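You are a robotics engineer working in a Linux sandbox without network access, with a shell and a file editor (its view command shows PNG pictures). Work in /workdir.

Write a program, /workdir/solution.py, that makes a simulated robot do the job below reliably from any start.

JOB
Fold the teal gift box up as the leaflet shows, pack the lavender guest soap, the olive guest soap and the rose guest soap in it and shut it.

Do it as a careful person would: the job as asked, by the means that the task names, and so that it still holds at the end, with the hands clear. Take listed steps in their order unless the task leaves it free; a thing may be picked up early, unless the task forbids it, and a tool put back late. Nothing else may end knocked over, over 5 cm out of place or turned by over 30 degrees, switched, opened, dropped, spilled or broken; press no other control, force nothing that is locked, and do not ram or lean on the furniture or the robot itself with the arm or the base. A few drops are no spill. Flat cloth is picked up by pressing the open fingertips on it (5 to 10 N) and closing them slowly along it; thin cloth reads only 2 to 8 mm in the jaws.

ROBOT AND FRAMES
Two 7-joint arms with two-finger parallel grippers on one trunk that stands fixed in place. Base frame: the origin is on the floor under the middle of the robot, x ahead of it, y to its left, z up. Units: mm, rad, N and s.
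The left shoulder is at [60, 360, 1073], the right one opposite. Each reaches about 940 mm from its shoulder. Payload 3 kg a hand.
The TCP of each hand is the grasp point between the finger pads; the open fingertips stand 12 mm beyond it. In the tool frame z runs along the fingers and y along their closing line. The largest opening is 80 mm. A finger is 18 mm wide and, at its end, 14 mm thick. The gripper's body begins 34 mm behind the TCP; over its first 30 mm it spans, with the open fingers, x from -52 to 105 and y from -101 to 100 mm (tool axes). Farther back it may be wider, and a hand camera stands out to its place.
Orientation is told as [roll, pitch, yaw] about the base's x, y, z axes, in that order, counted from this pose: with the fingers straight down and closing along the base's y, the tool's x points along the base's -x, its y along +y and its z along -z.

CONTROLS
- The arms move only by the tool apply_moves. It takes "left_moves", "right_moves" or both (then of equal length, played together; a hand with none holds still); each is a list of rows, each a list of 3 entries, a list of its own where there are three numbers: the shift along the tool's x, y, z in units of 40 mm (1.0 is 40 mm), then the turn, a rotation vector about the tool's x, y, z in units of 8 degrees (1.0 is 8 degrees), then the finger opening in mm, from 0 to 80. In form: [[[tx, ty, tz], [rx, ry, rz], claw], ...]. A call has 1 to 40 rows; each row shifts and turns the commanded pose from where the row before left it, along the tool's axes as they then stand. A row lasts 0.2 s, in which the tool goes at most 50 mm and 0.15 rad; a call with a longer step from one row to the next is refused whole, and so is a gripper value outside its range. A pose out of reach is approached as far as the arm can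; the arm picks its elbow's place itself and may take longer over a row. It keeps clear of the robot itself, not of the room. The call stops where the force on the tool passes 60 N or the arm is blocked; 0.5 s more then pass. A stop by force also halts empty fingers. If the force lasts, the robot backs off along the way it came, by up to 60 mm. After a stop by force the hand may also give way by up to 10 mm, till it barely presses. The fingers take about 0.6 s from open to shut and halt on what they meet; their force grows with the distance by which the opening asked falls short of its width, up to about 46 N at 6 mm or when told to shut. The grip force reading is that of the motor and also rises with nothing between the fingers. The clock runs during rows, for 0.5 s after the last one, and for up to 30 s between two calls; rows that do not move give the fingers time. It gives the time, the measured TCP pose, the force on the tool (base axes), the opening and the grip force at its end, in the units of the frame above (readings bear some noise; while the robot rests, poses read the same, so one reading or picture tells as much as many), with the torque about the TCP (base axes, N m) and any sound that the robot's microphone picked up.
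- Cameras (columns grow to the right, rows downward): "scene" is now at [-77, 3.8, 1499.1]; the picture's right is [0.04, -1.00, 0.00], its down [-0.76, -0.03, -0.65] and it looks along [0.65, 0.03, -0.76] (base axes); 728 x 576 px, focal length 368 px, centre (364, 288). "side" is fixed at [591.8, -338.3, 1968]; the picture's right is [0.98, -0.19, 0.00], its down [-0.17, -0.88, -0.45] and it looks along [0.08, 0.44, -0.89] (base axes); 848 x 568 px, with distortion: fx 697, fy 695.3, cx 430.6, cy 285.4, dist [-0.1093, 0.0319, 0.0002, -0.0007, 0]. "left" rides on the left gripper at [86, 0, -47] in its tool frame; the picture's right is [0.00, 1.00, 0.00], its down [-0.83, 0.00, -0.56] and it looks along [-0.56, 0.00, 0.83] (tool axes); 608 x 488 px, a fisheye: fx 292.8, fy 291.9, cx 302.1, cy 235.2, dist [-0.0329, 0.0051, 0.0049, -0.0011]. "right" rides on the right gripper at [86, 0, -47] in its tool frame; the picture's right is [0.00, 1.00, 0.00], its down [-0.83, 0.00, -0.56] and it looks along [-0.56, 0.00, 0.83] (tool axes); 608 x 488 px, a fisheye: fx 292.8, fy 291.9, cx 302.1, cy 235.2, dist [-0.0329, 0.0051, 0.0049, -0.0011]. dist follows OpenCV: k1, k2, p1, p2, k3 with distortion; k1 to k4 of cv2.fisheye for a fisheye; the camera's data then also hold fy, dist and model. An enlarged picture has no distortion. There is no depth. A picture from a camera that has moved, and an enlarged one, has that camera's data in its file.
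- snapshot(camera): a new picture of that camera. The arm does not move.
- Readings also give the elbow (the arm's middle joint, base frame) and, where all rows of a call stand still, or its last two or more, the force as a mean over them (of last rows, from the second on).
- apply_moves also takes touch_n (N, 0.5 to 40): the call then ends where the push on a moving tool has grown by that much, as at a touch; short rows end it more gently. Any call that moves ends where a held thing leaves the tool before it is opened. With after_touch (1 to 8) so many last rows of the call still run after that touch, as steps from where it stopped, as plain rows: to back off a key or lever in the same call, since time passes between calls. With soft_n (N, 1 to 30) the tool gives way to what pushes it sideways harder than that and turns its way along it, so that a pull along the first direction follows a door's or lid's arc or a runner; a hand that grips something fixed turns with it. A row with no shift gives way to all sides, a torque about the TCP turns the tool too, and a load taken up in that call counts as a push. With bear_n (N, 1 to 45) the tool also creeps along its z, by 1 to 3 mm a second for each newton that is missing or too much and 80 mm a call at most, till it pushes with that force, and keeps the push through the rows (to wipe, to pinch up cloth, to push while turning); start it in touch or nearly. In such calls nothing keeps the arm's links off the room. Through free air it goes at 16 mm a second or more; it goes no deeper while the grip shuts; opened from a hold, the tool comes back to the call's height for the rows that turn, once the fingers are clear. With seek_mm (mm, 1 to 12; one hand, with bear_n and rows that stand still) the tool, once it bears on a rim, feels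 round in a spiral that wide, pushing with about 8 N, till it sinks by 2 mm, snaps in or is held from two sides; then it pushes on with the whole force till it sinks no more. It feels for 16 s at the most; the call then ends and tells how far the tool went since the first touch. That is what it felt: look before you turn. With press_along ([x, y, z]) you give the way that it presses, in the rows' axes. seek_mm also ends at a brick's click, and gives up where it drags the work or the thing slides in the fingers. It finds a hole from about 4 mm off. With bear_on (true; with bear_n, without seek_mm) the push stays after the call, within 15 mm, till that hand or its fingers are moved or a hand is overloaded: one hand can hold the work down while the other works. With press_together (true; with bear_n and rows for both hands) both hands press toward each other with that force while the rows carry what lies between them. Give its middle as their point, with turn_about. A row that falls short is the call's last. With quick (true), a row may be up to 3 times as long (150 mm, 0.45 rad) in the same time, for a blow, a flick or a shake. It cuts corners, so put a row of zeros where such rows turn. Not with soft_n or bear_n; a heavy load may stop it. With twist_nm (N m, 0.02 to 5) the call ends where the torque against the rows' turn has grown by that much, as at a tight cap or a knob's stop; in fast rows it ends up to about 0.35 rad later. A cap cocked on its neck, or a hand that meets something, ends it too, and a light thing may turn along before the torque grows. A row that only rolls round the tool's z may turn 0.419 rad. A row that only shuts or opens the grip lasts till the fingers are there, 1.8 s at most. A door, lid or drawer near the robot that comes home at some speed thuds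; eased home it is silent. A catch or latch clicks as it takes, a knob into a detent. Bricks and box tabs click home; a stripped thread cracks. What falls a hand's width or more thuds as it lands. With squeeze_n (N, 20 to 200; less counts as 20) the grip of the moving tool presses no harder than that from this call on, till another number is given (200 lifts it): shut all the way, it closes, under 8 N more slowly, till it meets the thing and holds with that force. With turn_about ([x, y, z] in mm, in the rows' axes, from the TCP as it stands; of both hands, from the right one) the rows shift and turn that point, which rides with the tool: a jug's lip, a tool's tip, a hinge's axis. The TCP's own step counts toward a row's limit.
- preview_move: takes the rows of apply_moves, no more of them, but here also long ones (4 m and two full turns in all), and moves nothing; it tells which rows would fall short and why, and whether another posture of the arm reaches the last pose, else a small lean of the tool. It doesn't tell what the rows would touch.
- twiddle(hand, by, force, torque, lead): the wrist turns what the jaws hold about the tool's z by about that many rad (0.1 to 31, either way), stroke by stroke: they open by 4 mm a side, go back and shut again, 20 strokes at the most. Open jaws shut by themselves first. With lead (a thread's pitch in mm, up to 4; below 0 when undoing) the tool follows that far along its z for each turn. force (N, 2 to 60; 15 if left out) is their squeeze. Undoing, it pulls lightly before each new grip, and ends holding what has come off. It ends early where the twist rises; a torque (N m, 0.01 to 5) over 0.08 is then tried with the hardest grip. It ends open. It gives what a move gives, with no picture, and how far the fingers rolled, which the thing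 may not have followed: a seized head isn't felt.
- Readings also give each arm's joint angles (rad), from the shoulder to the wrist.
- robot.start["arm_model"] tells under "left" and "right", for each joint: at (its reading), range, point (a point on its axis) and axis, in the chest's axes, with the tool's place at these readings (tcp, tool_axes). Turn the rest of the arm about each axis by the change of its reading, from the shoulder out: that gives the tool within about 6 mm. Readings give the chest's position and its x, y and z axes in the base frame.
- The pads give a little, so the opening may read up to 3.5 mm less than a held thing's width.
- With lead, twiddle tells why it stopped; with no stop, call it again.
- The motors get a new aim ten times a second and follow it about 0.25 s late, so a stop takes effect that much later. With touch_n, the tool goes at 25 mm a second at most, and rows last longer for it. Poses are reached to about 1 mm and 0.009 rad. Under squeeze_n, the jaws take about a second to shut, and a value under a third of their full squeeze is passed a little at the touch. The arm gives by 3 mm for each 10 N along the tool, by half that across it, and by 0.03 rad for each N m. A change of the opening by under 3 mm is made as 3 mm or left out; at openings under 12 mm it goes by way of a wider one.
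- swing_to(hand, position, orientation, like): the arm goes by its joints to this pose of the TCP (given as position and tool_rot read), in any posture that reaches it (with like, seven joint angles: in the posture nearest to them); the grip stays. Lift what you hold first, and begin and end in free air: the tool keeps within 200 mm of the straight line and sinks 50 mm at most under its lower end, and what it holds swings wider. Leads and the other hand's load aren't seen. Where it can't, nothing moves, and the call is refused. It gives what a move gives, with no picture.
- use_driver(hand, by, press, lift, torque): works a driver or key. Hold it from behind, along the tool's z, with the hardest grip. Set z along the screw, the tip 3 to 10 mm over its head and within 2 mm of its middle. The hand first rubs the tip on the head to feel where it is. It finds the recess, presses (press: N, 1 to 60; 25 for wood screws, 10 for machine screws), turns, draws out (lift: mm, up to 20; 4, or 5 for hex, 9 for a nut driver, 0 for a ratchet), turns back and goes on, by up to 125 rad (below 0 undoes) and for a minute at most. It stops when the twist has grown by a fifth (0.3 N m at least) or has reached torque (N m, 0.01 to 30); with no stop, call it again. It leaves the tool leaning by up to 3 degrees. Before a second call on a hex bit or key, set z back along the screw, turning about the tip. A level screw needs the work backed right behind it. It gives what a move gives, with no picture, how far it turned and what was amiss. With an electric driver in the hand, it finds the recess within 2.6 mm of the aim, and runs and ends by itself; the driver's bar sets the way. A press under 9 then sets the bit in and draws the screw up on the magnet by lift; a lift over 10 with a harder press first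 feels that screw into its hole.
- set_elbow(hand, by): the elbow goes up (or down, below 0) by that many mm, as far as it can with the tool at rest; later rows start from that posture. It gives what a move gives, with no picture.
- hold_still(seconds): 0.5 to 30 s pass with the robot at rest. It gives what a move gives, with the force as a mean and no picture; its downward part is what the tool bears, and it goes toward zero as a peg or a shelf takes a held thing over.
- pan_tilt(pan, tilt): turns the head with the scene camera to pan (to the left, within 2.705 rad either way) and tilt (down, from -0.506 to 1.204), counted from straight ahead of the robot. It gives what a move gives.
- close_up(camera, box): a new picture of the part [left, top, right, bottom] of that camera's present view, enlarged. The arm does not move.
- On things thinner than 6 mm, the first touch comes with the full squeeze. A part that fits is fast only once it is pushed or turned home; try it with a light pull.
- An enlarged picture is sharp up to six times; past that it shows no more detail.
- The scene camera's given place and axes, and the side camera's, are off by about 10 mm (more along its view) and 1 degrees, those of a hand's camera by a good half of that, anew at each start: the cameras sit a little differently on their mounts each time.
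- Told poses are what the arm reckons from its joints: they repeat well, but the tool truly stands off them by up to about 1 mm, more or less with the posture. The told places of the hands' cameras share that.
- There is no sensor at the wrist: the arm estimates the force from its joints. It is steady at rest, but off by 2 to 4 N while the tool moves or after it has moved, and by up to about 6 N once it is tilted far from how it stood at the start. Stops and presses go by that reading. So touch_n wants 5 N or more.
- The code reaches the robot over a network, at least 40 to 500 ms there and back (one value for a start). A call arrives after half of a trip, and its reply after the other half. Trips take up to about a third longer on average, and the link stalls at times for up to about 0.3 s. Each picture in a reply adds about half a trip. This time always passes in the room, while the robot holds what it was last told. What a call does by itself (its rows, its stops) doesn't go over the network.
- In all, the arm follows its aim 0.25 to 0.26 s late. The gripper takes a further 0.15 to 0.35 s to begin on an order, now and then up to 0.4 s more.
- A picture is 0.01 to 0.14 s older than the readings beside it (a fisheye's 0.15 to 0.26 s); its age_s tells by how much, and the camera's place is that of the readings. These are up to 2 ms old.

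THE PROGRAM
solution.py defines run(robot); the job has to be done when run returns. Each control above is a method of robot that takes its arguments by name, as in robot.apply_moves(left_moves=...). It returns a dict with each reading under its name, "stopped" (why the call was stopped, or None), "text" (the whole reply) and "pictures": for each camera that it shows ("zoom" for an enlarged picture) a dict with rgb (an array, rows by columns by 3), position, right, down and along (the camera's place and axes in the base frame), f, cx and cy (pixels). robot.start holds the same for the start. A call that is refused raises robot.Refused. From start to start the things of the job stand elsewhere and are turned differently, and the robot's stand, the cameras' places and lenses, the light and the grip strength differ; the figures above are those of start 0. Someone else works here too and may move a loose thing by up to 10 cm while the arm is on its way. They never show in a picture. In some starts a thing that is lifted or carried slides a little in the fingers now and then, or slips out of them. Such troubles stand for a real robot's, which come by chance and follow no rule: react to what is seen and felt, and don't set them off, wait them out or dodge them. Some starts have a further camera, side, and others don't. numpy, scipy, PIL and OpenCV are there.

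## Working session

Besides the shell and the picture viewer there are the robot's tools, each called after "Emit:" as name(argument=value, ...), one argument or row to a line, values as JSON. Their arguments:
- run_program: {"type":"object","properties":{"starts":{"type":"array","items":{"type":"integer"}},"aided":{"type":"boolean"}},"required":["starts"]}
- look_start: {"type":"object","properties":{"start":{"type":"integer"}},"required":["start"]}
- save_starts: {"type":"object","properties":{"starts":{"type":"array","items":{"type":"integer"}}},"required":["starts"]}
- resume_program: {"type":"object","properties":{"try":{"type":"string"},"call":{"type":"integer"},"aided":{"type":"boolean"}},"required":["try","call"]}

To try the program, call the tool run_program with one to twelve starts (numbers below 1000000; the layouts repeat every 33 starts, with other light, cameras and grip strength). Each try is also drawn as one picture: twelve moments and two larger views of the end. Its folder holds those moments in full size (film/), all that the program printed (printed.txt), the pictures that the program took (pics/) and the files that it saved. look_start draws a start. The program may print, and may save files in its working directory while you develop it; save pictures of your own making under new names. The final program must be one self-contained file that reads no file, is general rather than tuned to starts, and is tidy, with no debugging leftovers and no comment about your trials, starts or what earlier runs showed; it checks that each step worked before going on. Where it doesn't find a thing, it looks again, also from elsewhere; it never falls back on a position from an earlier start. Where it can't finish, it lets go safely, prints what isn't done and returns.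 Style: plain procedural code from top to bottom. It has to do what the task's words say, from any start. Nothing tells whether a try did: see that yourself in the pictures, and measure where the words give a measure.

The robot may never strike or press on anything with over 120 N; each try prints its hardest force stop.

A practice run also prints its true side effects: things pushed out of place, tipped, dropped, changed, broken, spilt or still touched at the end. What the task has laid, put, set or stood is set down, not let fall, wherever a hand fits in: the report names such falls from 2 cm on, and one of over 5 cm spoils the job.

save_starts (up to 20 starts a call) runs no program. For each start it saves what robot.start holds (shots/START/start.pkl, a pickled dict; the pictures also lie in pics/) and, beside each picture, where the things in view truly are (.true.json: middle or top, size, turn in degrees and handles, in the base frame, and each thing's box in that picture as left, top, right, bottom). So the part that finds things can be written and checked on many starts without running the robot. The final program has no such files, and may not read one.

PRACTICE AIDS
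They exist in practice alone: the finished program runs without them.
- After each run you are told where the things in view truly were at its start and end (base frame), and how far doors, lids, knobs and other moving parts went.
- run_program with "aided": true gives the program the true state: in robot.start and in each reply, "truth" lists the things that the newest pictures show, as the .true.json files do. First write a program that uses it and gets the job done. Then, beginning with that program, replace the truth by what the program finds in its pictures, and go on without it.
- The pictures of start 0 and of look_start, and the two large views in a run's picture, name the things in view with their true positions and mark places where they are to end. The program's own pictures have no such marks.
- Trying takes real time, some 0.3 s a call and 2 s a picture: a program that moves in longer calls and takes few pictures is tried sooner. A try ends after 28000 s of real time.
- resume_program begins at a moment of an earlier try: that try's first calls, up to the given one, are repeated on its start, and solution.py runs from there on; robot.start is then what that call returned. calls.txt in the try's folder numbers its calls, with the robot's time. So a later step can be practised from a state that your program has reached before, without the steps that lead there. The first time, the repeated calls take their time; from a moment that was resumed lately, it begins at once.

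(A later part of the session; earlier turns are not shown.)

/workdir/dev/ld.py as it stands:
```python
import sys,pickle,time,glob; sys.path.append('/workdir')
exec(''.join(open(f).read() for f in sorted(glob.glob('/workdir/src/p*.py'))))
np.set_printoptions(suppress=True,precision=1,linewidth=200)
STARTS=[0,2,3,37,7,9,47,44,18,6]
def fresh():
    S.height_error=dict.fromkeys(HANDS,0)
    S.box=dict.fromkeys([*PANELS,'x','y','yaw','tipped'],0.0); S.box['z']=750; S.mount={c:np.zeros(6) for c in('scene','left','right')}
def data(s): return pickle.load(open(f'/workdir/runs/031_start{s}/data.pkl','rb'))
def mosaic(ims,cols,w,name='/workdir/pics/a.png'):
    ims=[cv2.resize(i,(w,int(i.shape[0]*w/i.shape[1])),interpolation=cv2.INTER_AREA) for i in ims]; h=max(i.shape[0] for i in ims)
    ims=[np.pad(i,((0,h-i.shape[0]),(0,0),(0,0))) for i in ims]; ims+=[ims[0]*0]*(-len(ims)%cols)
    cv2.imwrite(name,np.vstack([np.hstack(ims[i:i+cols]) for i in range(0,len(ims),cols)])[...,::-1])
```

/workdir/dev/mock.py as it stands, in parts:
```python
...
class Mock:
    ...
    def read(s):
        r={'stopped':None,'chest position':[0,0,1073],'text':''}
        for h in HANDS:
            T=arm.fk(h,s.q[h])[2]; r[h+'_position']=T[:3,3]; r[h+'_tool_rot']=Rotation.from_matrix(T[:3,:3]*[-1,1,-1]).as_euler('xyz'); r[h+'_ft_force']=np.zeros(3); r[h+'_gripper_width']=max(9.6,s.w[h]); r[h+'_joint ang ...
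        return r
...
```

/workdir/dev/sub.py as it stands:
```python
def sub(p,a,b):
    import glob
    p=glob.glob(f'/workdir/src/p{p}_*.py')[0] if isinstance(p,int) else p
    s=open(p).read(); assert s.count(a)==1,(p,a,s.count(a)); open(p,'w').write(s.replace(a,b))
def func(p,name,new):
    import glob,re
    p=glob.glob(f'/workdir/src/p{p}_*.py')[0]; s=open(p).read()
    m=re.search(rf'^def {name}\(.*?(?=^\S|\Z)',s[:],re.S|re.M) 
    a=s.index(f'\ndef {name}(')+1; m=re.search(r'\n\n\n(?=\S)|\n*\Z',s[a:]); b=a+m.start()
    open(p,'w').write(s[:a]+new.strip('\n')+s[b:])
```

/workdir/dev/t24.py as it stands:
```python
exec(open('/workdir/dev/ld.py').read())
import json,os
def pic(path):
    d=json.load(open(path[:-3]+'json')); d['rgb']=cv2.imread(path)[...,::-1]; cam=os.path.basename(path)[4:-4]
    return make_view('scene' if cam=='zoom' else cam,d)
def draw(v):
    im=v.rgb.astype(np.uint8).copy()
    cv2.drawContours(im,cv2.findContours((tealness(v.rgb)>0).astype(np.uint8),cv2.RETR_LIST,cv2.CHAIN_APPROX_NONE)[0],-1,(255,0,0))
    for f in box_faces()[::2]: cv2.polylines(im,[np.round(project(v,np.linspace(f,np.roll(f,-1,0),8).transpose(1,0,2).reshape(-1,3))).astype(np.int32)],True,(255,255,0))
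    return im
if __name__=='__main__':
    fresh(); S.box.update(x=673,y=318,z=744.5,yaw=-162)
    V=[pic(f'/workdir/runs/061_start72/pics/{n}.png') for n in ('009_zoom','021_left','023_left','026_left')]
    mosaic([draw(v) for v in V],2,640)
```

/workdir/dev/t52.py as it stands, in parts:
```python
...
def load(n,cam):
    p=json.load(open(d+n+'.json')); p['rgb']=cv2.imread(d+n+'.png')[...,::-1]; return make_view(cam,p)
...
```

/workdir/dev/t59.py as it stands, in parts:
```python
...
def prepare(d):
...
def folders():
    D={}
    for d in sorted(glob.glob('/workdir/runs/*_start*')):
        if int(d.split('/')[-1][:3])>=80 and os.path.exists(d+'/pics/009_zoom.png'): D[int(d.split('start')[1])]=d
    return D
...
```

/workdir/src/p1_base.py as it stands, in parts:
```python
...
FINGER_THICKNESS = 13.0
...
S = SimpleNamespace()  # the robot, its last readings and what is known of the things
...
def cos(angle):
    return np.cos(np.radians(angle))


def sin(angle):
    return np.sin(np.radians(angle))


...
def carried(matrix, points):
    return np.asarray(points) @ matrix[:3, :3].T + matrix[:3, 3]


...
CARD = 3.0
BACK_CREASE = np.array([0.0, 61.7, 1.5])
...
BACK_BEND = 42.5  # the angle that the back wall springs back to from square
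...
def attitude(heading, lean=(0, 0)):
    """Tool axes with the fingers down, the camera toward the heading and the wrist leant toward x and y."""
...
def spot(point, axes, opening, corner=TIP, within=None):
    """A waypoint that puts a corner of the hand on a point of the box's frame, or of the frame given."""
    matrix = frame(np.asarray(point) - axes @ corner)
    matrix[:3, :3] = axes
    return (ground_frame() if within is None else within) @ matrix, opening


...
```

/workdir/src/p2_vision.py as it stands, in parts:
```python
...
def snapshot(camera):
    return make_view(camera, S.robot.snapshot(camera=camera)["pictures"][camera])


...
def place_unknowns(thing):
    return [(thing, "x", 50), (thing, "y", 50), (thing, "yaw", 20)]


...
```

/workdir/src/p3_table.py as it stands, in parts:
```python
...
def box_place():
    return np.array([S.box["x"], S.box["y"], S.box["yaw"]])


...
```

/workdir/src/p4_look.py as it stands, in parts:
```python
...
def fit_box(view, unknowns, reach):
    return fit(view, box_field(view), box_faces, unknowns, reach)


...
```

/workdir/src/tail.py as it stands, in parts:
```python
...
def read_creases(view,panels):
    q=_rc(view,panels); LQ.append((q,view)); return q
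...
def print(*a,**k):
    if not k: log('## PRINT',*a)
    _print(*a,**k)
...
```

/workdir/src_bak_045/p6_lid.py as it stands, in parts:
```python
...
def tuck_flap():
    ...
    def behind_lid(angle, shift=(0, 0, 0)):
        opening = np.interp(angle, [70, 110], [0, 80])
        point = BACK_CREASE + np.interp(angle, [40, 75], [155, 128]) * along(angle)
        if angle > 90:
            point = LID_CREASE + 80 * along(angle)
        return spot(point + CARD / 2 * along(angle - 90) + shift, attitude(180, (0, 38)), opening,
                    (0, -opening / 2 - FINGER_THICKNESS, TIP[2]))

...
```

View /tmp/a.png

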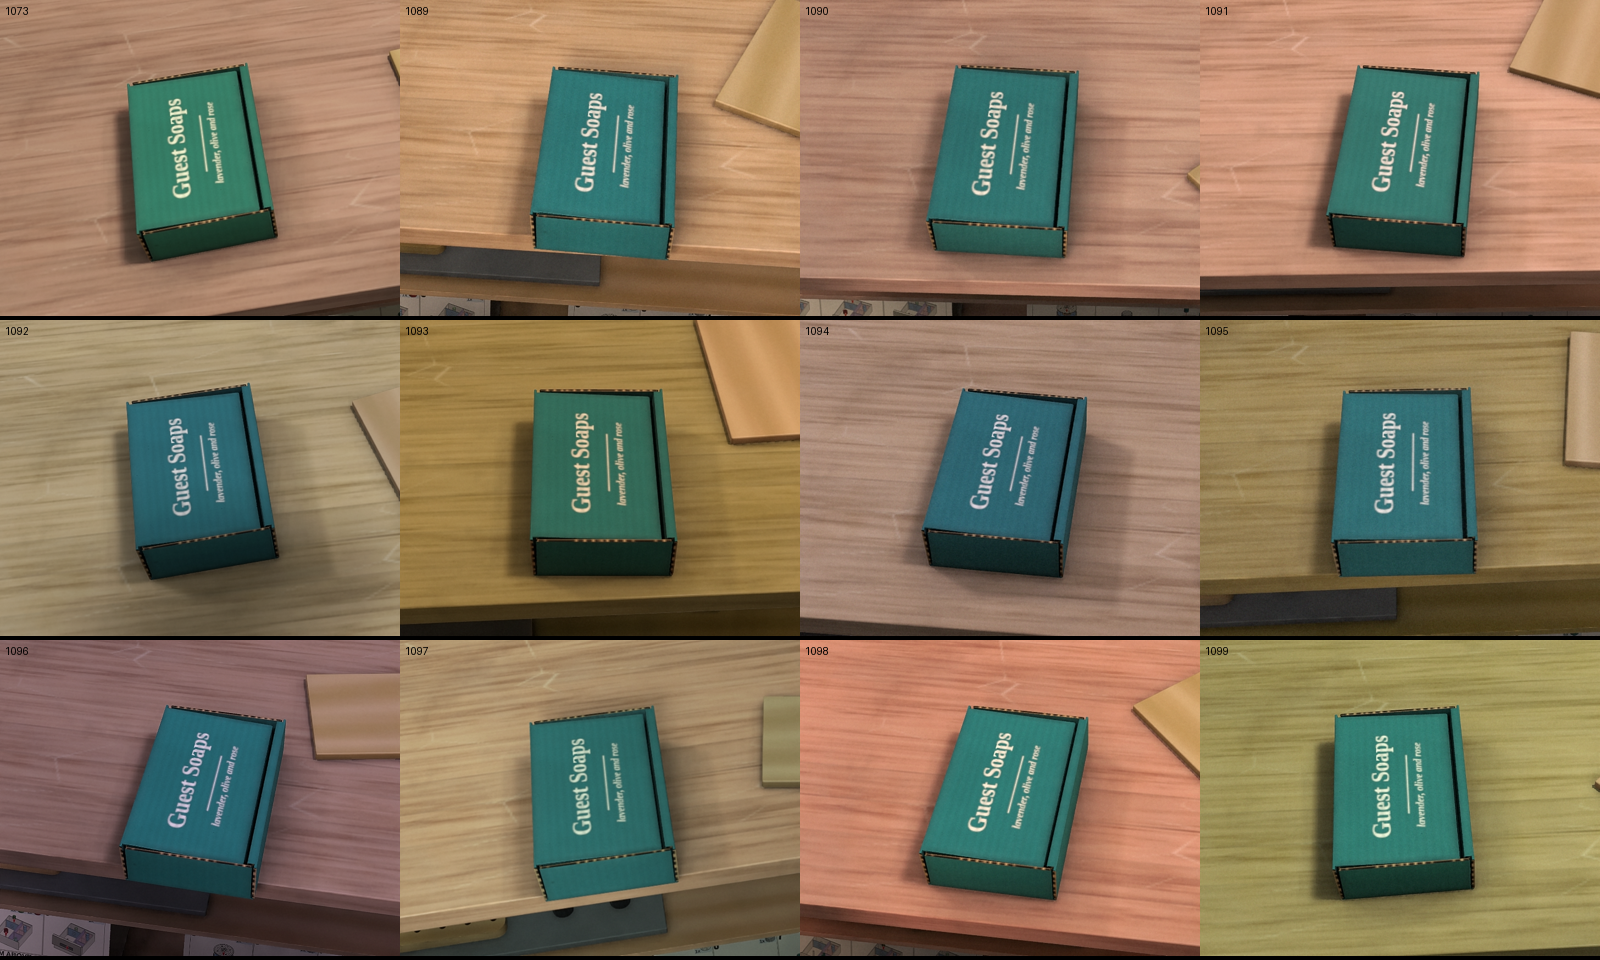

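```bash
cd /workdir && sed -n '1,20p;84,175p' src/p6_lid.py; cat > /tmp/v.py <<'E'
exec(open('/workdir/dev/t24.py').read().split("\nif __name")[0])
d='runs/116_start1094/'
mosaic([cv2.imread(d+'pics/'+n+'.png')[...,::-1] for n in('682_zoom','703_right','723_zoom')],3,520,'/tmp/a.png')
print(sorted(os.listdir(d+'film')))
E
python /tmp/v.py
```

```text
# ---------------------------------------------------------------- back wall, wings and flap

SHUT = {"back wall": 90, "lid": 90, "flap": 90}
SHUT_SIZE = (197.4, 127.7, 52.4)
TUCKED_IN = 25  # with the flap behind the front wall, the lid stands out of the box's outline by less than this


def on_front_wall(heading, opening, height=30):
    return spot((0, FRONT, height), attitude(heading), opening, within=tray_frame())


def take_tray(heading):
    """Takes the box by its front wall."""
    travel("left", on_front_wall(heading, 40, 70))
    go("left", on_front_wall(heading, 40), step=8, touch_n=8)
    if not 6 < grip("left", 0) < 14:
        raise Stuck("the fingers did not get the front wall")


def carry_tray(heading, goal):
def tuck_flap():
    """The left hand pushes the lid over while the right one first holds the box and then bends the flap in."""
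    def along(angle):
        return np.array([0, cos(angle), sin(angle)])

    def behind_lid(angle, shift=(0, 0, 0)):
        opening, lean = np.interp(angle, [70, 110], [0, 80]), np.interp(angle, [163, 178], [38, 25])
        point = BACK_CREASE + np.interp(angle, [40, 75], [155, 128]) * along(angle)
        if angle > 90:
            point = LID_CREASE + 80 * along(angle)
        return spot(point + CARD / 2 * along(angle - 90) + shift, attitude(180, (0, lean)), opening,
                    (0, -opening / 2 - FINGER_THICKNESS, TIP[2]))

    def on_flap(lid, flap, gap=CARD / 2):
        point = LID_CREASE + 113 * along(lid) + 21 * along(lid + flap) + gap * along(lid + flap - 90)
        return spot(point, axes, 50, corner)

    axes, corner = attitude(270, (0, -33)), (-FINGER_HALF_WIDTH, 0, TIP[2])
    travel("right", spot((0, FRONT, clear_height()), axes, 50), elbow_out=False)
    press_on("right", (0, FRONT - 0.5, RIM), axes, 50, 15, corner)
    first = min(S.box["back wall"] - 9, 80)
    travel("left", behind_lid(first, (0, 15, 0)))
    go("left", *[behind_lid(angle) for angle in np.linspace(first, 90, 20)], touch_n=15)
    go("left", *[behind_lid(angle) for angle in range(94, 130, 5)], touch_n=15)
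    move("right", shifted("right", 10 * UP))
    S.aim["right"] = tool("right")
    go("right", shifted("right", (0, -45, 11)), step=12)
    go("left", *[behind_lid(angle) for angle in range(134, 151, 4)], touch_n=15)
    go("right", on_flap(150, 60, 45), on_flap(150, 60, 6), step=8)
    angles = [*np.linspace((150, 60), (152, 112), 12), *np.linspace((153, 112), (163, 112), 8)]
    play({"left": [behind_lid(lid) for lid, _ in angles], "right": [on_flap(*both) for both in angles]})
    go("right", shifted("right", (0, -60, 30)), step=20)
    park("right")
    move("left", *[behind_lid(angle) for angle in range(166, 179, 3)], touch_n=15)
    wait(6)
    go("left", shifted("left", (0, 15, 25)), shifted("left", (0, 130, 35)), step=8)


def lid_excess():
    """Finds the box as if it were shut, and gives how far its card stands out of that outline."""
    rise("left", 200)
    wait(3)
    park(*HANDS)
    block = {**S.box, "z": S.box["z"] + RIM / 2, "size": SHUT_SIZE}
    view = close_up(np.vstack(block_faces(block)), 60)
    size = scale(view, middle_of(block))
    slit = np.ones((2 * int(5 / size) + 1,) * 2)  # covers the lettering and the dark gap round the lid
    field = cv2.morphologyEx(box_field(view), cv2.MORPH_CLOSE, slit)
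    if fit(view, field, partial(block_faces, block), place_unknowns(block), 30) < 0.4:
        return np.inf
    inside = silhouette(view, block_faces(block)) > 0
    parts = cv2.connectedComponents(broad_parts(field > 0, 5) | inside)[1]
    excess = distance_from(inside, size)[parts == parts[inside].max()].max()
    if excess < TUCKED_IN:
        S.box.update(SHUT, x=block["x"], y=block["y"], yaw=block["yaw"])
    return excess


def shut_lid():
    S.unchecked.update(SHUT)
    if S.box["back wall"] + S.box["lid"] < 160:
        tuck_flap()
    excess = lid_excess()
    for force in (15, 18, 21):
        if excess > TUCKED_IN:
            break
        travel("left", spot((0, -35, RIM + 45), attitude(90), 60))
        move("left", spot((0, -35, RIM + 1), attitude(90), 60), step=4, touch_n=force)
        wait(4)
        excess = lid_excess()
        if excess < 3:
            return
    raise Stuck("the lid did not stay shut")


['00_0s.png', '01_41s.png', '02_96s.png', '03_147s.png', '04_220s.png', '05_308s.png', '06_487s.png', '07_671s.png', '08_833s.png', '09_974s.png', '10_1200s.png', '11_1356s.png']
```

View /tmp/a.png

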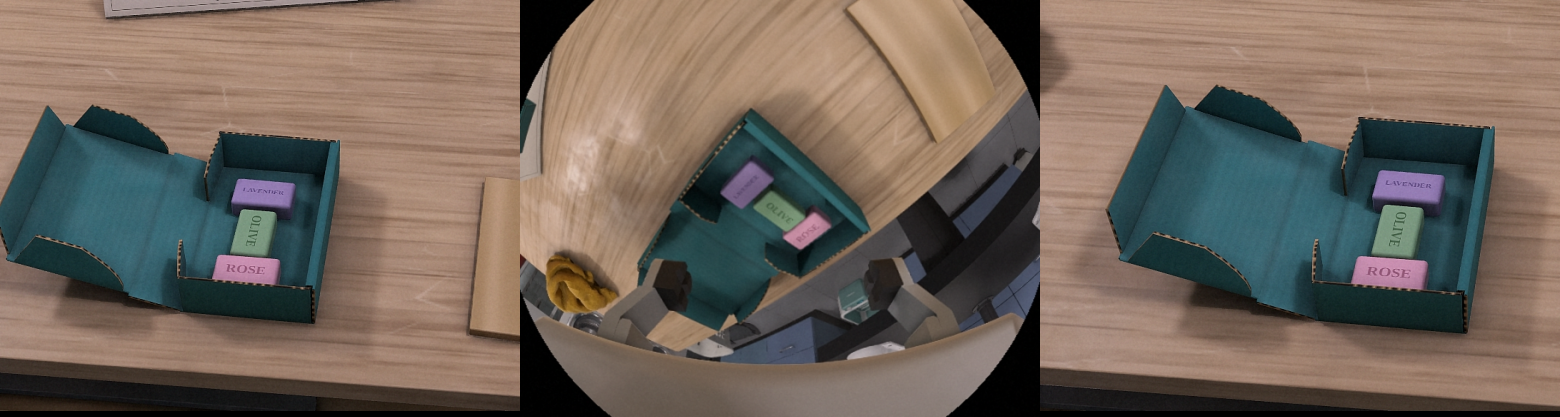

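```bash
cd /workdir && cat > solution.py <<'E'
def run(robot):
    print(robot.start["text"][:1100])
    for c in ("scene","left"):
        robot.snapshot(camera=c)
E
sed -n '/^def clear_height/,/^def park/p' src/p1_base.py
```

```text
def clear_height():
    return max(100, np.vstack(box_faces())[:, 2].max() - S.box["z"] + 50)


def above(pose, height):
    """A pose, raised if need be so that the fingertips are this high over the table."""
    return frame(max(0, S.box["z"] + height - carried(pose, TIP)[2]) * UP) @ pose


def posture(hand, pose, swivel):
    """Joint angles, in rad, that put the tool at a pose with the elbow swung outward by an angle."""
    model, side = S.arm_model[hand], SIDES[hand]

    def misses(angles):
        link, joints = frame(S.read["chest position"]), []
        for point, axis, turn in zip(model["point"], np.array(model["axis"]), np.degrees(angles - model["at"])):
            joints.append(carried(link, point))
            link = link @ turned_about(point, turn * axis)
        elbow, wrist = joints[3] - joints[0], joints[4] - joints[0]
        out = np.cross(wrist, UP)
        swung = np.degrees(np.arctan2(side * elbow @ out, elbow @ np.cross(out, wrist) / length(wrist)))
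        askew = link[:3, :3] @ np.transpose(model["tool_axes"]) - pose[:3, :3]
        return [*(carried(link, model["tcp"]) - pose[:3, 3]), *(100 * askew.ravel()), swung - swivel]

    bearing = side * heading_of(pose[:2, 3] - SHOULDER[hand])
    guess = [bearing - 1.6 * swivel, 45, 1.5 * swivel, 120, -1.5 * swivel, 55, -side * wrist_turn(hand, pose) - 45]
    angles = least_squares(misses, np.radians(guess), max_nfev=40).x
    if swivel and angles[1] < 0:  # the shoulder's three joints give the same posture in two ways
        angles[:3] = angles[:3] * [1, -1, 1] + [np.pi, 0, np.pi]
    middle = np.mean(model["range"], 1)
    return middle + wrap(angles - middle, 2 * np.pi)


def swing(hand, pose, swivel=0):
    """Goes through free air by the joints, and tells whether the robot found a way."""
    orientation = Rotation.from_matrix(pose[:3, :3] * [-1, 1, -1]).as_euler("xyz")
    try:
        S.read = S.robot.swing_to(hand=hand, position=pose[:3, 3].tolist(), orientation=orientation.tolist(),
                                  like=posture(hand, pose, swivel).tolist())
    except S.robot.Refused:
        return False
    S.aim[hand] = tool(hand)
    return True


def is_parked(hand):
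    return length(tool(hand)[:3, 3] - PARK[hand]) < 10


def travel(hand, waypoint, height=None, elbow_out=True):
    """Goes up, across and down to a waypoint, with the wrist turning the way that its joint allows."""
    height, (end, opening) = height or clear_height(), waypoint
    over = above(end, height)
    way = over[:3, 3] - PARK[hand]
    if is_parked(hand) and length(way) > 10:
        move(hand, (frame(0.4 * way) @ S.aim[hand], opening), step=45)
        swing(hand, above(frame(-0.08 * way) @ over, clear_height() + SWING_DIP), ELBOW_OUT[hand] * elbow_out)
    rise(hand, height)
    start = S.aim[hand]
    turn = wrist_turn(hand, end) - wrist_turn(hand, start)
    turn += wrap(heading_of(end[:3, 0]) - heading_of(start[:3, 0]) - turn)
    halfway = frame((over[:3, 3] - start[:3, 3]) / 2) @ turned_about(start[:3, 3], turn / 2 * UP) @ start
    go(hand, *[(pose, opening) for pose in ([halfway] if abs(turn) > 120 else []) + [over, end]])


def park(*hands):
```

Emit:
resume_program(
  try="116_start1094",
  call=654,
)

```text
start 1094: the program ran to its end; ended at 1236 s after 2 calls; force stops 1, the hardest at 93 N; side effects: none; picture: runs/117_start1094/film.png
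truly, at the start (base frame, mm): teal gift box middle [680.0, -30.0, 742.0], turned 20.0 degrees; lavender guest soap middle [507.0, -253.0, 761.0], turned -102.0 degrees; teal gift box inside top [680.0, -28.0, 743.0], turned 20.0 degrees; olive guest soap middle [576.0, -271.0, 761.0], turned -105.0 degrees; rose guest soap middle [646.0, -290.0, 761.0], turned -108.0 degrees; teal gift box left lid wing middle [520.0, 92.0, 742.0], turned to 0.0 degrees (shut 90.0, open 0.0); teal gift box left back ear middle [538.0, 10.0, 742.0], turned to 0.0 degrees (shut 90.0, open 0.0); teal gift box left side middle [567.0, -71.0, 742.0], turned to 0.0 degrees (shut 90.0, open 0.0); teal gift box lid middle [624.0, 127.0, 742.0], turned to -0.0 degrees (shut 90.0, open 0.0); teal gift box back wall middle [651.0, 51.0, 742.0], turned to -0.0 degrees (shut 90.0, open 0.0); soap drying board middle [576.0, -271.0, 745.0], turned -105.0 degrees; teal gift box lid flap middle [598.0, 198.0, 742.0], turned to 0.0 degrees (shut 90.0, open 0.0); hand towel middle [551.0, -582.0, 1173.0], its own corners [[431.0, -563.0, 1045.0], [665.0, -613.0, 1047.0], [667.0, -590.0, 1055.0], [437.0, -553.0, 1056.0]], 6% lying open; teal gift box left front ear middle [597.0, -153.0, 742.0], turned to -0.0 degrees (shut 90.0, open 0.0); teal gift box right lid wing middle [726.0, 167.0, 742.0], turned to 0.0 degrees (shut 90.0, open 0.0); teal gift box front wall middle [710.0, -110.0, 742.0], turned to -0.0 degrees (shut 90.0, open 0.0)
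truly, at the end (base frame, mm): teal gift box middle [766.0, 101.0, 743.0], turned 95.0 degrees; lavender guest soap middle [675.0, -12.0, 754.0], turned -101.0 degrees; teal gift box inside top [765.0, 101.0, 745.0], turned 95.0 degrees; olive guest soap middle [641.0, -10.0, 784.0], turned 174.0 degrees; rose guest soap middle [549.0, 14.0, 762.0], turned -129.0 degrees; teal gift box left lid wing middle [606.0, -4.0, 760.0], turned to 92.8 degrees (shut 90.0, open 0.0); teal gift box right back ear middle [696.0, 166.0, 768.0], turned to 76.5 degrees (shut 90.0, open 0.0); teal gift box right side middle [758.0, 197.0, 767.0], turned to 89.2 degrees (shut 90.0, open 0.0); teal gift box right lid wing middle [590.0, 177.0, 760.0], turned to 93.5 degrees (shut 90.0, open 0.0); teal gift box left back ear middle [713.0, 26.0, 767.0], turned to 86.2 degrees (shut 90.0, open 0.0); teal gift box back wall middle [681.0, 94.0, 743.0], turned to -1.8 degrees (shut 90.0, open 0.0); teal gift box right front ear middle [819.0, 173.0, 767.0], turned to 89.6 degrees (shut 90.0, open 0.0); teal gift box lid middle [601.0, 87.0, 742.0], turned to 1.6 degrees (shut 90.0, open 0.0); teal gift box left side middle [775.0, 5.0, 767.0], turned to 89.5 degrees (shut 90.0, open 0.0); teal gift box lid flap middle [525.0, 80.0, 742.0], turned to 0.2 degrees (shut 90.0, open 0.0); teal gift box inner wall middle [821.0, 106.0, 767.0], turned to 89.8 degrees (shut 90.0, open 0.0)
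truly, parts that move: teal gift box left lid wing turns from 90 (shut) to 0 (open) degrees: 0 at the start, 0 to 161.8 on the way, 92.8 at the end; teal gift box left back ear turns from 90 (shut) to 0 (open) degrees: 0 at the start, -1.2 to 149.1 on the way, 86.2 at the end; teal gift box left side turns from 90 (shut) to 0 (open) degrees: 0 at the start, 0 to 134.8 on the way, 89.5 at the end; teal gift box lid turns from 90 (shut) to 0 (open) degrees: -0 at the start, -0 to 36.7 on the way, 1.6 at the end; teal gift box back wall turns from 90 (shut) to 0 (open) degrees: -0 at the start, -1.8 to 11.5 on the way, -1.8 at the end; teal gift box lid flap turns from 90 (shut) to 0 (open) degrees: 0 at the start, 0 to 0.3 on the way, 0.2 at the end; teal gift box left front ear turns from 90 (shut) to 0 (open) degrees: -0 at the start, -1.2 to 127.8 on the way, 89.6 at the end; teal gift box right lid wing turns from 90 (shut) to 0 (open) degrees: 0 at the start, 0 to 159.7 on the way, 93.5 at the end
clock: 1235.5
left_position: [680.1, 238.3, 770.7]
left_tool_rot: [-0.662, 0.003, -0.201]
left_ft_force: [0.8, -0.7, -1.3]
left_moment: [0.39, -0.04, 0.16]
left_gripper_width: 0.9
left_grasp_force: 2.2
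left_joint angles: [-0.721, 1.103, 0.867, 1.77, -0.192, 0.738, -0.171]
left_elbow: [330.9, 514.9, 1168.1]
right_position: [615.5, -77.3, 755.2]
right_tool_rot: [0.0, -0.576, 1.368]
right_ft_force: [0.7, -0.9, 1.6]
right_moment: [0.12, 0.18, 0.2]
right_gripper_width: 49.9
right_grasp_force: 0.1
right_joint angles: [0.094, 0.757, 0.384, 1.976, 1.047, 0.264, -2.026]
right_elbow: [328.1, -303.9, 1250.1]
left joints allow a turn about the tool's z of: [3.84, -2.793]
chest position: [0.2, 0.1, 1073.0]
chest axes: [[1.0, 0.0, 0.0], [0.0, 1.0, -0.0001], [0.0, 0.0001, 1.0]]
head pan, tilt: [-0.093, 0.808]
stops so far: 1, the hardest at 93 N
stopped in row 6 (left hand): the force on the tool passed its limit at 93 N (the readings are from after the stop); the commanded pose is now the measured one
```

```bash
cd /workdir && cp final_116.py solution.py; d=$(ls -d runs/117*); ls $d $d/pics $d/film
```

```text
runs/117_start1094:
calls.txt
film
film.png
pics
printed.txt
solution.py

runs/117_start1094/film:
00_0s.png
01_41s.png
02_82s.png
03_147s.png
04_220s.png
05_309s.png
06_435s.png
07_602s.png
08_787s.png
09_978s.png
10_1144s.png
11_1236s.png

runs/117_start1094/pics:
713_scene.json
713_scene.png
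714_left.json
714_left.png
```

```bash
cd /workdir && sed -n '/^PANELS/,/^def tool/p' src/p1_base.py | head -120; sed -n 58,83p src/p6_lid.py; sed -n '/^def spot/,/^def clear_height/p' src/p1_base.py; ls runs/116_start1094/pics/*.png | xargs -n1 basename | awk -F_ '$1>440 && $1<640' | sed 's/_zoom.png//; s/.png//' | tr '\n' ' '
```

```text
PANELS = make_panels()


def ground_frame():
    """The box's frame as it would be with the floor on the table."""
    return frame((S.box["x"], S.box["y"], S.box["z"]), (0, 0, S.box["yaw"]))


def tray_frame():
    """The frame of the box's floor. Tipped by 0 the box stands on its floor, and by 1 it rests on its back wall."""
    return ground_frame() @ turned_about(BACK_CREASE, (-S.box["tipped"] * S.box["back wall"], 0, 0))


def box_faces():
    """Both faces of each panel in the base frame, anticlockwise as seen from outside."""
    placed = {None: tray_frame()}
    faces = []
    for name, (parent, crease, out, outline) in PANELS.items():
        placed[name] = placed[parent] @ turned_about((*crease, CARD / 2), S.box[name] * np.cross((*out, 0), UP))
        under = np.pad(np.array(outline, float), ((0, 0), (0, 1)))
        faces += [carried(placed[name], under + CARD * UP), carried(placed[name], under[::-1])]
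    return faces


# ---------------------------------------------------------------- moving

def tool(hand):
def fold_back_wall():
    """Tips the tray up against the back wall, which the table holds, and sets it back on its floor."""
    take_tray(180)
    S.unchecked["back wall"] = BACK_BEND
    carry_tray(180, {"tipped": 1, "back wall": 92})
    wait(3)
    carry_tray(180, {"tipped": 0, "back wall": BACK_BEND})
    leave_tray(180)
    if S.box["back wall"] < BACK_BEND - 12:
        raise Stuck("the back wall did not stay folded")


def fold_wing(hand):
    side = side_of(hand)
    name = "left wing" if side < 0 else "right wing"
    hold_down(other(hand), 63, 196, 12, 20)
    fold_panel(hand, name, (side * 92, 189, 0), 90 - 90 * side, 40, (90, 90), 7, 160, 5)


def fold_flap():
    """Leaves the flap short of square, so that it will press against the front wall and hold the lid shut."""
    hold_down("left", 12, 148, 8, 36, 30)
    heading = 90 - 90 * side_of("right")
    fold_panel("right", "flap", (side_of("right") * 60, 222.7, 0), 90, 40, (heading, heading), 8, 120, 1)


def spot(point, axes, opening, corner=TIP, within=None):
    """A waypoint that puts a corner of the hand on a point of the box's frame, or of the frame given."""
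    matrix = frame(np.asarray(point) - axes @ corner)
    matrix[:3, :3] = axes
    return (ground_frame() if within is None else within) @ matrix, opening


def shifted(hand, shift=(0, 0, 0), opening=None):
    """A waypoint at a shift, along the box's axes, from where the hand is aimed."""
    return frame(ground_frame()[:3, :3] @ shift) @ S.aim[hand], S.opening[hand] if opening is None else opening


def play(paths, **options):
    """Runs one row for each waypoint of each hand's path, and tells whether the hands got to the end."""
    moves = {}
    for hand, path in paths.items():
        rows = moves[hand + "_moves"] = []
        for pose, opening in path:
            step = np.linalg.inv(S.aim[hand]) @ pose
            rows.append([(step[:3, 3] / 40).tolist(), (turn_of(step) / 8).tolist(), float(opening)])
            S.aim[hand], S.opening[hand] = pose, opening
    S.read = S.robot.apply_moves(**moves, **options)
    S.clicks += str(S.read.get("heard", "")).count("click")
    arrived = not S.read["stopped"]
    for hand in paths:
        force = length(S.read[hand + "_ft_force"])
        miss = np.linalg.inv(tool(hand)) @ S.aim[hand]
        arrived = arrived and length(miss[:3, 3]) < 5 + 0.35 * force and length(turn_of(miss)) < 5
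        # Under a load the tool stands off its aim, and the next rows count from the aim.
        if not arrived or force < 5 or "bear_n" in options:
            S.aim[hand] = tool(hand)
    return arrived


def move(hand, *waypoints, step=35, **options):
    """Goes straight from waypoint to waypoint, and tells whether the hand got to the end."""
    path, last = [], S.aim[hand]
    for pose, opening in waypoints:
        leg = np.linalg.inv(last) @ pose
        shift, turn = leg[:3, 3], turn_of(leg)
        rows = int(max(length(shift) / step, length(turn) / 8)) + 1
        path += [(last @ frame(shift * k / rows, turn * k / rows), opening) for k in range(1, rows + 1)]
        last = pose
    return all(play({hand: path[k:k + 40]}, **options) for k in range(0, len(path), 40))


def go(hand, *waypoints, **options):
    """A move that has to get to its end. A small miss is made up for."""
    arrived = move(hand, *waypoints, **options)
    if not arrived and not S.read["stopped"] and length((tool(hand) - waypoints[-1][0])[:3, 3]) < 12:
        arrived = move(hand, waypoints[-1], **options)
    if not arrived:
        raise Stuck(f"the {hand} hand did not get where it was sent ({S.read['stopped'] or 'it fell short'})")


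def grip(hand, opening, **options):
    """Opens or shuts the fingers and gives the opening that they came to."""
    move(hand, shifted(hand, opening=opening), **options)
    return S.read[hand + "_gripper_width"]


def touch_down(hand, depth, step=1.5):
    if move(hand, shifted(hand, -depth * UP), step=step, touch_n=6) or not S.read["stopped"]:
        raise Stuck(f"the {hand} hand felt nothing under it")


def bear(hand, force, along=-UP, **options):
    """Presses along a direction of the box's frame."""
    along = tool(hand)[:3, :3].T @ ground_frame()[:3, :3] @ along
    play({hand: [shifted(hand)] * 6}, bear_n=force, press_along=along.tolist(), **options)


def wait(seconds):
    S.read = S.robot.hold_still(seconds=seconds)


def rise(hand, height):
    """Lifts the fingertips to a height over the table, first easing off what they press on."""
    if length(S.read[hand + "_ft_force"]) > 8:
        move(hand, shifted(hand, 20 * UP), step=8)
        S.aim[hand] = tool(hand)
    if where(hand)[2] < height - 5:
        move(hand, shifted(hand, (height - where(hand)[2]) * UP), step=20)


def wrist_turn(hand, pose):
    """How far the wrist is turned from the middle of its range."""
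    return wrap(heading_of(pose[:3, 0]) - heading_of(SHOULDER[hand] - pose[:2, 3]) - 45 * SIDES[hand])


def clear_height():
453 472 473 474 475 479_right 490 491 493 494 498_right 508 516 517 518 519 520 524_right 539 540 541 542 546_right 557 558 559 560 564_right 575 583 584 585 586 587 591_right 601 609 610 612 613 614 615 616 617 618 619 620 621 622 623 624 625 626 630_right 633 634 635 636 637 638 639 
```

```bash
cd /workdir && grep -n "BACK_BEND\|^BACK_CREASE\|^TIP\|^LID_CREASE" src/p*.py | cut -c1-170; sed -n '/^def fold_panel/,/^def fold_side/p' src/p5_walls.py | grep -n "expect\|unchecked"; cat > dev/t62.py <<'E'
import sys; sys.argv[1:]=['src']
exec(open('/workdir/dev/t59.py').read().split("\nif __name")[0])
d='/workdir/runs/116_start1094'; prepare(d)
n=pickle.load(open(sorted(glob.glob('runs/107_start1054/state*.pkl'))[-40],'rb')); print({k:round(float(v),1) for k,v in n['box'].items()})
base={**n['box'],'x':631,'y':-11,'z':S.box['z'],'yaw':-12,'back wall':40,'lid':0,'flap':63}
ims=[]
for f in ('472','516','583','609','723'):
    v=pic(f'{d}/pics/{f}_zoom.png'); o=[]
    for start in (45,22):
        S.box=dict(base); S.box['back wall']=start; fit_box(v,place_unknowns(S.box),30); sh=read_creases(v,{'back wall':BACK_BEND}); o.append((round(float(sh),2),np.r_[box_place(),S.box['back wall']].round(1)))
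    print(f,*o)
E
python dev/t62.py
```

```text
src/p1_base.py:21:TIP = (0.0, 0.0, 12.0)  # between the fingertips, in the tool's frame
src/p1_base.py:82:BACK_CREASE = np.array([0.0, 61.7, 1.5])
src/p1_base.py:83:LID_CREASE = np.array([0.0, 61.7, 49.5])  # with the back wall up
src/p1_base.py:86:BACK_BEND = 42.5  # the angle that the back wall springs back to from square
src/p4_look.py:81:    if 0 < S.box["back wall"] < BACK_BEND + 3 and not S.box["tipped"]:
src/p4_look.py:82:        S.unchecked.setdefault("back wall", BACK_BEND)  # it sags under the open lid's weight
src/p6_lid.py:53:        S.box["back wall"] = BACK_BEND
src/p6_lid.py:61:    S.unchecked["back wall"] = BACK_BEND
src/p6_lid.py:64:    carry_tray(180, {"tipped": 0, "back wall": BACK_BEND})
src/p6_lid.py:66:    if S.box["back wall"] < BACK_BEND - 12:
8:    expect({name: KEPT_BEND * angle})Traceback (most recent call last):
  File "/workdir/dev/t62.py", line 4, in <module>
    n=pickle.load(open(sorted(glob.glob('runs/107_start1054/state*.pkl'))[-40],'rb')); print({k:round(float(v),1) for k,v in n['box'].items()})
                       ~~~~~~~~~~~~~~~~~~~~~~~~~~~~~~~~~~~~~~~~~~~~~~~~~~^^^^^
IndexError: list index out of range
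```

```bash
cd /workdir && python - <<'E'
s=open('dev/t62.py').read()
s=s.replace("""sorted(glob.glob('runs/107_start1054/state*.pkl'))[-40]""","""'runs/107_start1054/state%03d.pkl'%int(__import__('re').search(r'## done 17 \\w+ (\\d+)',open('runs/107_start1054/log.txt').read())[1])""")
open('dev/t62.py','w').write(s)
E
python dev/t62.py; sed -n 20,57p src/p6_lid.py
```

```text
{'floor': 0.0, 'front wall': 90.0, 'wall top': 90.0, 'inner wall': 90.0, 'back wall': 40.1, 'lid': 0.0, 'flap': 69.6, 'left side': 90.0, 'left front ear': 90.0, 'left back ear': 90.0, 'left wing': 92.8, 'right side': 90.0, 'right front ear': 90.0, 'right back ear': 90.0, 'right wing': 92.8, 'x': 548.2, 'y': 100.2, 'yaw': 4.6, 'tipped': 0.0, 'z': 744.2}
472 (0.99, array([630. ,  -8.7, -10.7,  39.5])) (1.0, array([630.5,  -9. , -10.5,  39.6]))
516 (1.0, array([631.2,  -7.6,  -9.9,  36.4])) (1.0, array([631. ,  -7.5, -10.2,  35.9]))
583 (0.99, array([631.3,  -7.5, -10.1,  35.9])) (0.99, array([631.2,  -7.5, -10. ,  36.3]))
609 (0.98, array([628.3,  -5.4, -11.5,  16.7])) (0.99, array([628. ,  -5.2, -11.6,  16.7]))
723 (0.97, array([630. ,  -4.3, -11.1,  18.3])) (0.99, array([630.4,  -4. , -11.2,  17.7]))
def carry_tray(heading, goal):
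    """Slides, turns and tips the box that the left hand holds."""
    changes = {key: value - S.box[key] for key, value in goal.items()}
    most_in_a_row = {"x": 15, "y": 15, "yaw": 4, "back wall": 4, "tipped": 0.04}
    rows = int(max(abs(change) / most_in_a_row[key] for key, change in changes.items())) + 1
    states, path = [], []
    for left_to_go in np.linspace(1, 0, rows + 1)[1:]:
        S.box.update({key: goal[key] - left_to_go * change for key, change in changes.items()})
        states.append(dict(S.box))
        path.append(on_front_wall(heading, 0))
    if not move("left", *path) or S.read["left_gripper_width"] < 6:
        S.box.update(states[np.argmin([length(pose[:3, 3] - tool("left")[:3, 3]) for pose, _ in path])])
        S.unchecked["tipped"] = 1
        raise Stuck("the box was not carried all the way")


def leave_tray(heading):
    """Lets go of the box and presses the inner wall down, which carrying the box by it draws up a little."""
    grip("left", 40)
    go("left", on_front_wall(heading, 40, 75), step=12)
    if not S.box["tipped"]:
        press_on("left", (0, FRONT + 2, RIM), attitude(heading), 0, 30)
        wait(4)
    look()


def bring_tray(needs):
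    """Brings the box to a place that suits the next stage of the work."""
    x, y, yaw = best_place(needs)
    turn = wrap(yaw - S.box["yaw"])
    heading = min((0, 180), key=lambda h: abs(wrap(wrist_turn("left", on_front_wall(h, 0)[0]) + turn / 2)))
    take_tray(heading)
    if needs["tipped"]:
        S.box["back wall"] = BACK_BEND
    carry_tray(heading, {"x": x, "y": y, "yaw": S.box["yaw"] + turn, "tipped": needs["tipped"]})
    leave_tray(heading)
```

```bash
cd /workdir && cat > /tmp/v.py <<'E'
exec(open('/workdir/dev/t24.py').read().split("\nif __name")[0])
d='runs/116_start1094/'
mosaic([cv2.imread(d+'pics/'+n+'.png')[...,::-1] for n in('583_zoom','601_zoom','609_zoom')],3,500,'/tmp/a.png')
fresh(); S.box['z']=0
def along(angle): return np.array([0, cos(angle), sin(angle)])
for lean in (38,32,26,20):
    o=[]
    for a in (4,8,12,16,20,25,30):
        p,_=spot(BACK_CREASE+155*along(a)+CARD/2*along(a-90),attitude(180,(0,lean)),0,(0,-FINGER_THICKNESS,12))
        o.append(carried(p,np.array([(0,101,-34),(0,-101,-34),(0,14,12),(0,-14,12)]))[:,2].min())
    print(lean,np.array(o))
E
python /tmp/v.py
```

```text
38 [-23.1 -12.4  -1.7   8.8  19.2  31.7  43.8]
32 [-10.6   0.2  10.9  21.4  31.7  44.2  56.3]
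26 [-1.   9.8 20.4 30.9 41.3 53.8 65.9]
20 [ 1.6 12.4 23.  33.5 43.9 56.4 68.5]
```

View /tmp/a.png

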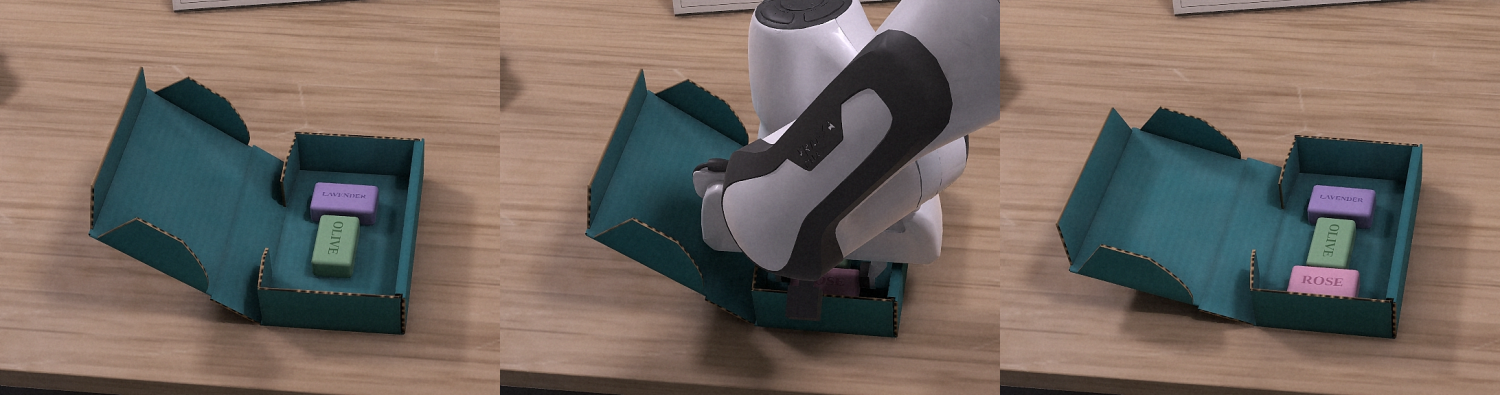

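```bash
cd /workdir && cat > /tmp/e.py <<'E'
exec(open('dev/sub.py').read())
sub(6,'''        opening, lean = np.interp(angle, [70, 110], [0, 80]), np.interp(angle, [163, 178], [38, 25])
''','''        opening = np.interp(angle, [70, 110], [0, 80])
        lean = np.interp(angle, [6, 20, 163, 178], [22, 38, 38, 25])  # low down, the palm has to clear the table
''')
sub(6,'first = min(S.box["back wall"] - 9, 80)','first = np.clip(S.box["back wall"] - 9, 6, 80)')
E
python /tmp/e.py; cat r.sh; grep '## done' runs/107_start1054/log.txt | tail -5; sed -n 535,562p runs/116_start1094/calls.txt | awk '{printf "%s:%s:%s ", $1,$2,substr($4,1,3)}'; echo; sed -n '/^def park/,$p' src/p1_base.py; sed -n '/^def press_on/,/^def fold_panel/p' src/p5_walls.py | head -30
```

```text
#!/bin/bash
# r.sh try-folder first-step [last-step] ['extra statements']   (resumes after the step before first-step)
cd /workdir; python - "$@" <<'F'
import sys,zlib,re
d,first=sys.argv[1],int(sys.argv[2]); last=int(sys.argv[3]) if len(sys.argv)>3 else 99
n=int(re.search(rf'## done {first-1} \w+ (\d+)',open(f'runs/{d}/log.txt').read())[1])
z=zlib.compress(open(f'runs/{d}/state{n:03d}.pkl','rb').read())
open('src/m2.py','w').write(f"STATE=_pickle.loads(__import__('zlib').decompress({z!r})); FIRST={first}; LAST={last}; N0={n}\n"+(sys.argv[4] if len(sys.argv)>4 else '')+'\n')
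print('resume',d,n)
F
./b.sh m2
## done 16 pack_soap 385 t928
## done 17 pack_soap 411 t972
## done 18 pack_soap 437 t1016
## done 19 check_soaps 446 t1016
## done 20 shut_lid 485 t1132
535:1105.8:swi 536:1107.5:app 537:1107.6:sna 538:1109.1:app 539:1109.9:app 540:1112.6:app 541:1114.3:app 542:1115.8:app 543:1116.8:app 544:1119.4:app 545:1120.5:app 546:1124.1:app 547:1124.3:clo 548:1125.9:app 549:1127.4:app 550:1129.0:app 551:1130.3:app 552:1132.5:app 553:1134.5:swi 554:1136.4:app 555:1136.6:clo 556:1138.0:clo 557:1138.7:clo 558:1139.2:clo 559:1139.8:clo 560:1140.2:clo 561:1140.7:clo 562:1141.1:clo 
def park(*hands):
    """Takes the arms out of the scene camera's view of the work."""
    hands = [hand for hand in hands if not is_parked(hand)]
    for hand in hands:
        rise(hand, clear_height() + SWING_DIP)
    for hand in hands:
        pose, opening = spot(PARK[hand], attitude(180), S.opening[hand], (0, 0, 0), np.eye(4))
        swing(hand, frame(0.4 * (tool(hand)[:3, 3] - PARK[hand])) @ pose, PARKED_ELBOW[hand])
        travel(hand, (pose, opening))


def press_on(hand, point, axes, opening, force, corner=TIP):
    travel(hand, spot(point + 12 * UP, axes, opening, corner))
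    touch_down(hand, 20)
    if where(hand, corner)[2] > point[2] + 9:
        raise Stuck(f"the {hand} hand came down on something")
    bear(hand, force, bear_on=True)


def hold_down(hand, x, y, lean, opening, force=25):
    """Presses the card to the table, x from the middle on the hand's own side."""
    press_on(hand, (side_of(hand) * x, y, CARD), outward(hand, lean), opening, force)


def lift_edge(hand, crease, out, width, heading, angle):
    """Presses the fingertips against a flat panel's edge and takes it up, so that it stays off the table.

    Gives how much farther out than expected the edge was felt.
    """
    def resistance():
        return S.read[hand + "_ft_force"] @ ground_frame()[:3, :3] @ out

    axes = attitude(heading, -3 * out[:2])
    corner = leading_corner(axes, out)
    for gap, least_sag in ((0.8, 0), (0.6, 4), (0.4, 6)):
        come_down(hand, crease + (width + 6) * out, axes, gap, corner, least_sag)
        reading_error = np.clip(resistance(), 0, 4)
        bear(hand, float(min(18, 12 + 2 * S.retries) + reading_error), -out)
        farther = (where(hand, corner) - crease) @ out - width + EDGE_GIVE
        caught = resistance() > 6 + reading_error and farther > -7
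        if caught:
```

```bash
cd /workdir && cat b.sh; ./r.sh 107_start1054 20 20 '
_tuck=tuck_flap
def tuck_flap():
    if not hasattr(S,"lowered"):
        S.lowered=1
        for hold in (2,10):
            axes, corner = attitude(270, (0, -33)), (-FINGER_HALF_WIDTH, 0, TIP[2])
            travel("right", spot((0, FRONT, clear_height()), axes, 50), elbow_out=False)
            press_on("right", (0, FRONT - 0.5, RIM), axes, 50, 20, corner)
            travel("left", spot((0,150,90),attitude(90),40))
            move("left", spot((0,170,4),attitude(90),40),step=5,touch_n=15); wait(hold)
            move("left", spot((0,150,120),attitude(90),40),step=10)
            look(); print("LID AT",S.box["back wall"])
            if S.box["back wall"]<19: break
    _play=globals()["play"]
    def spy(paths,**o):
        r=_play(paths,**o)
        if "left" in paths: print("L",where("left").round(),np.round(S.read["left_ft_force"]),S.read["stopped"])
        return r
    globals()["play"]=spy
    try: _tuck()
    finally: globals()["play"]=_play
'
```

```text
#!/bin/bash
cd /workdir; cat src/p*.py src/tail.py src/$1.py > solution.py; python -c "import ast;ast.parse(open('solution.py').read())"; date
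resume 107_start1054 446
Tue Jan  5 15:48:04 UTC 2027
```

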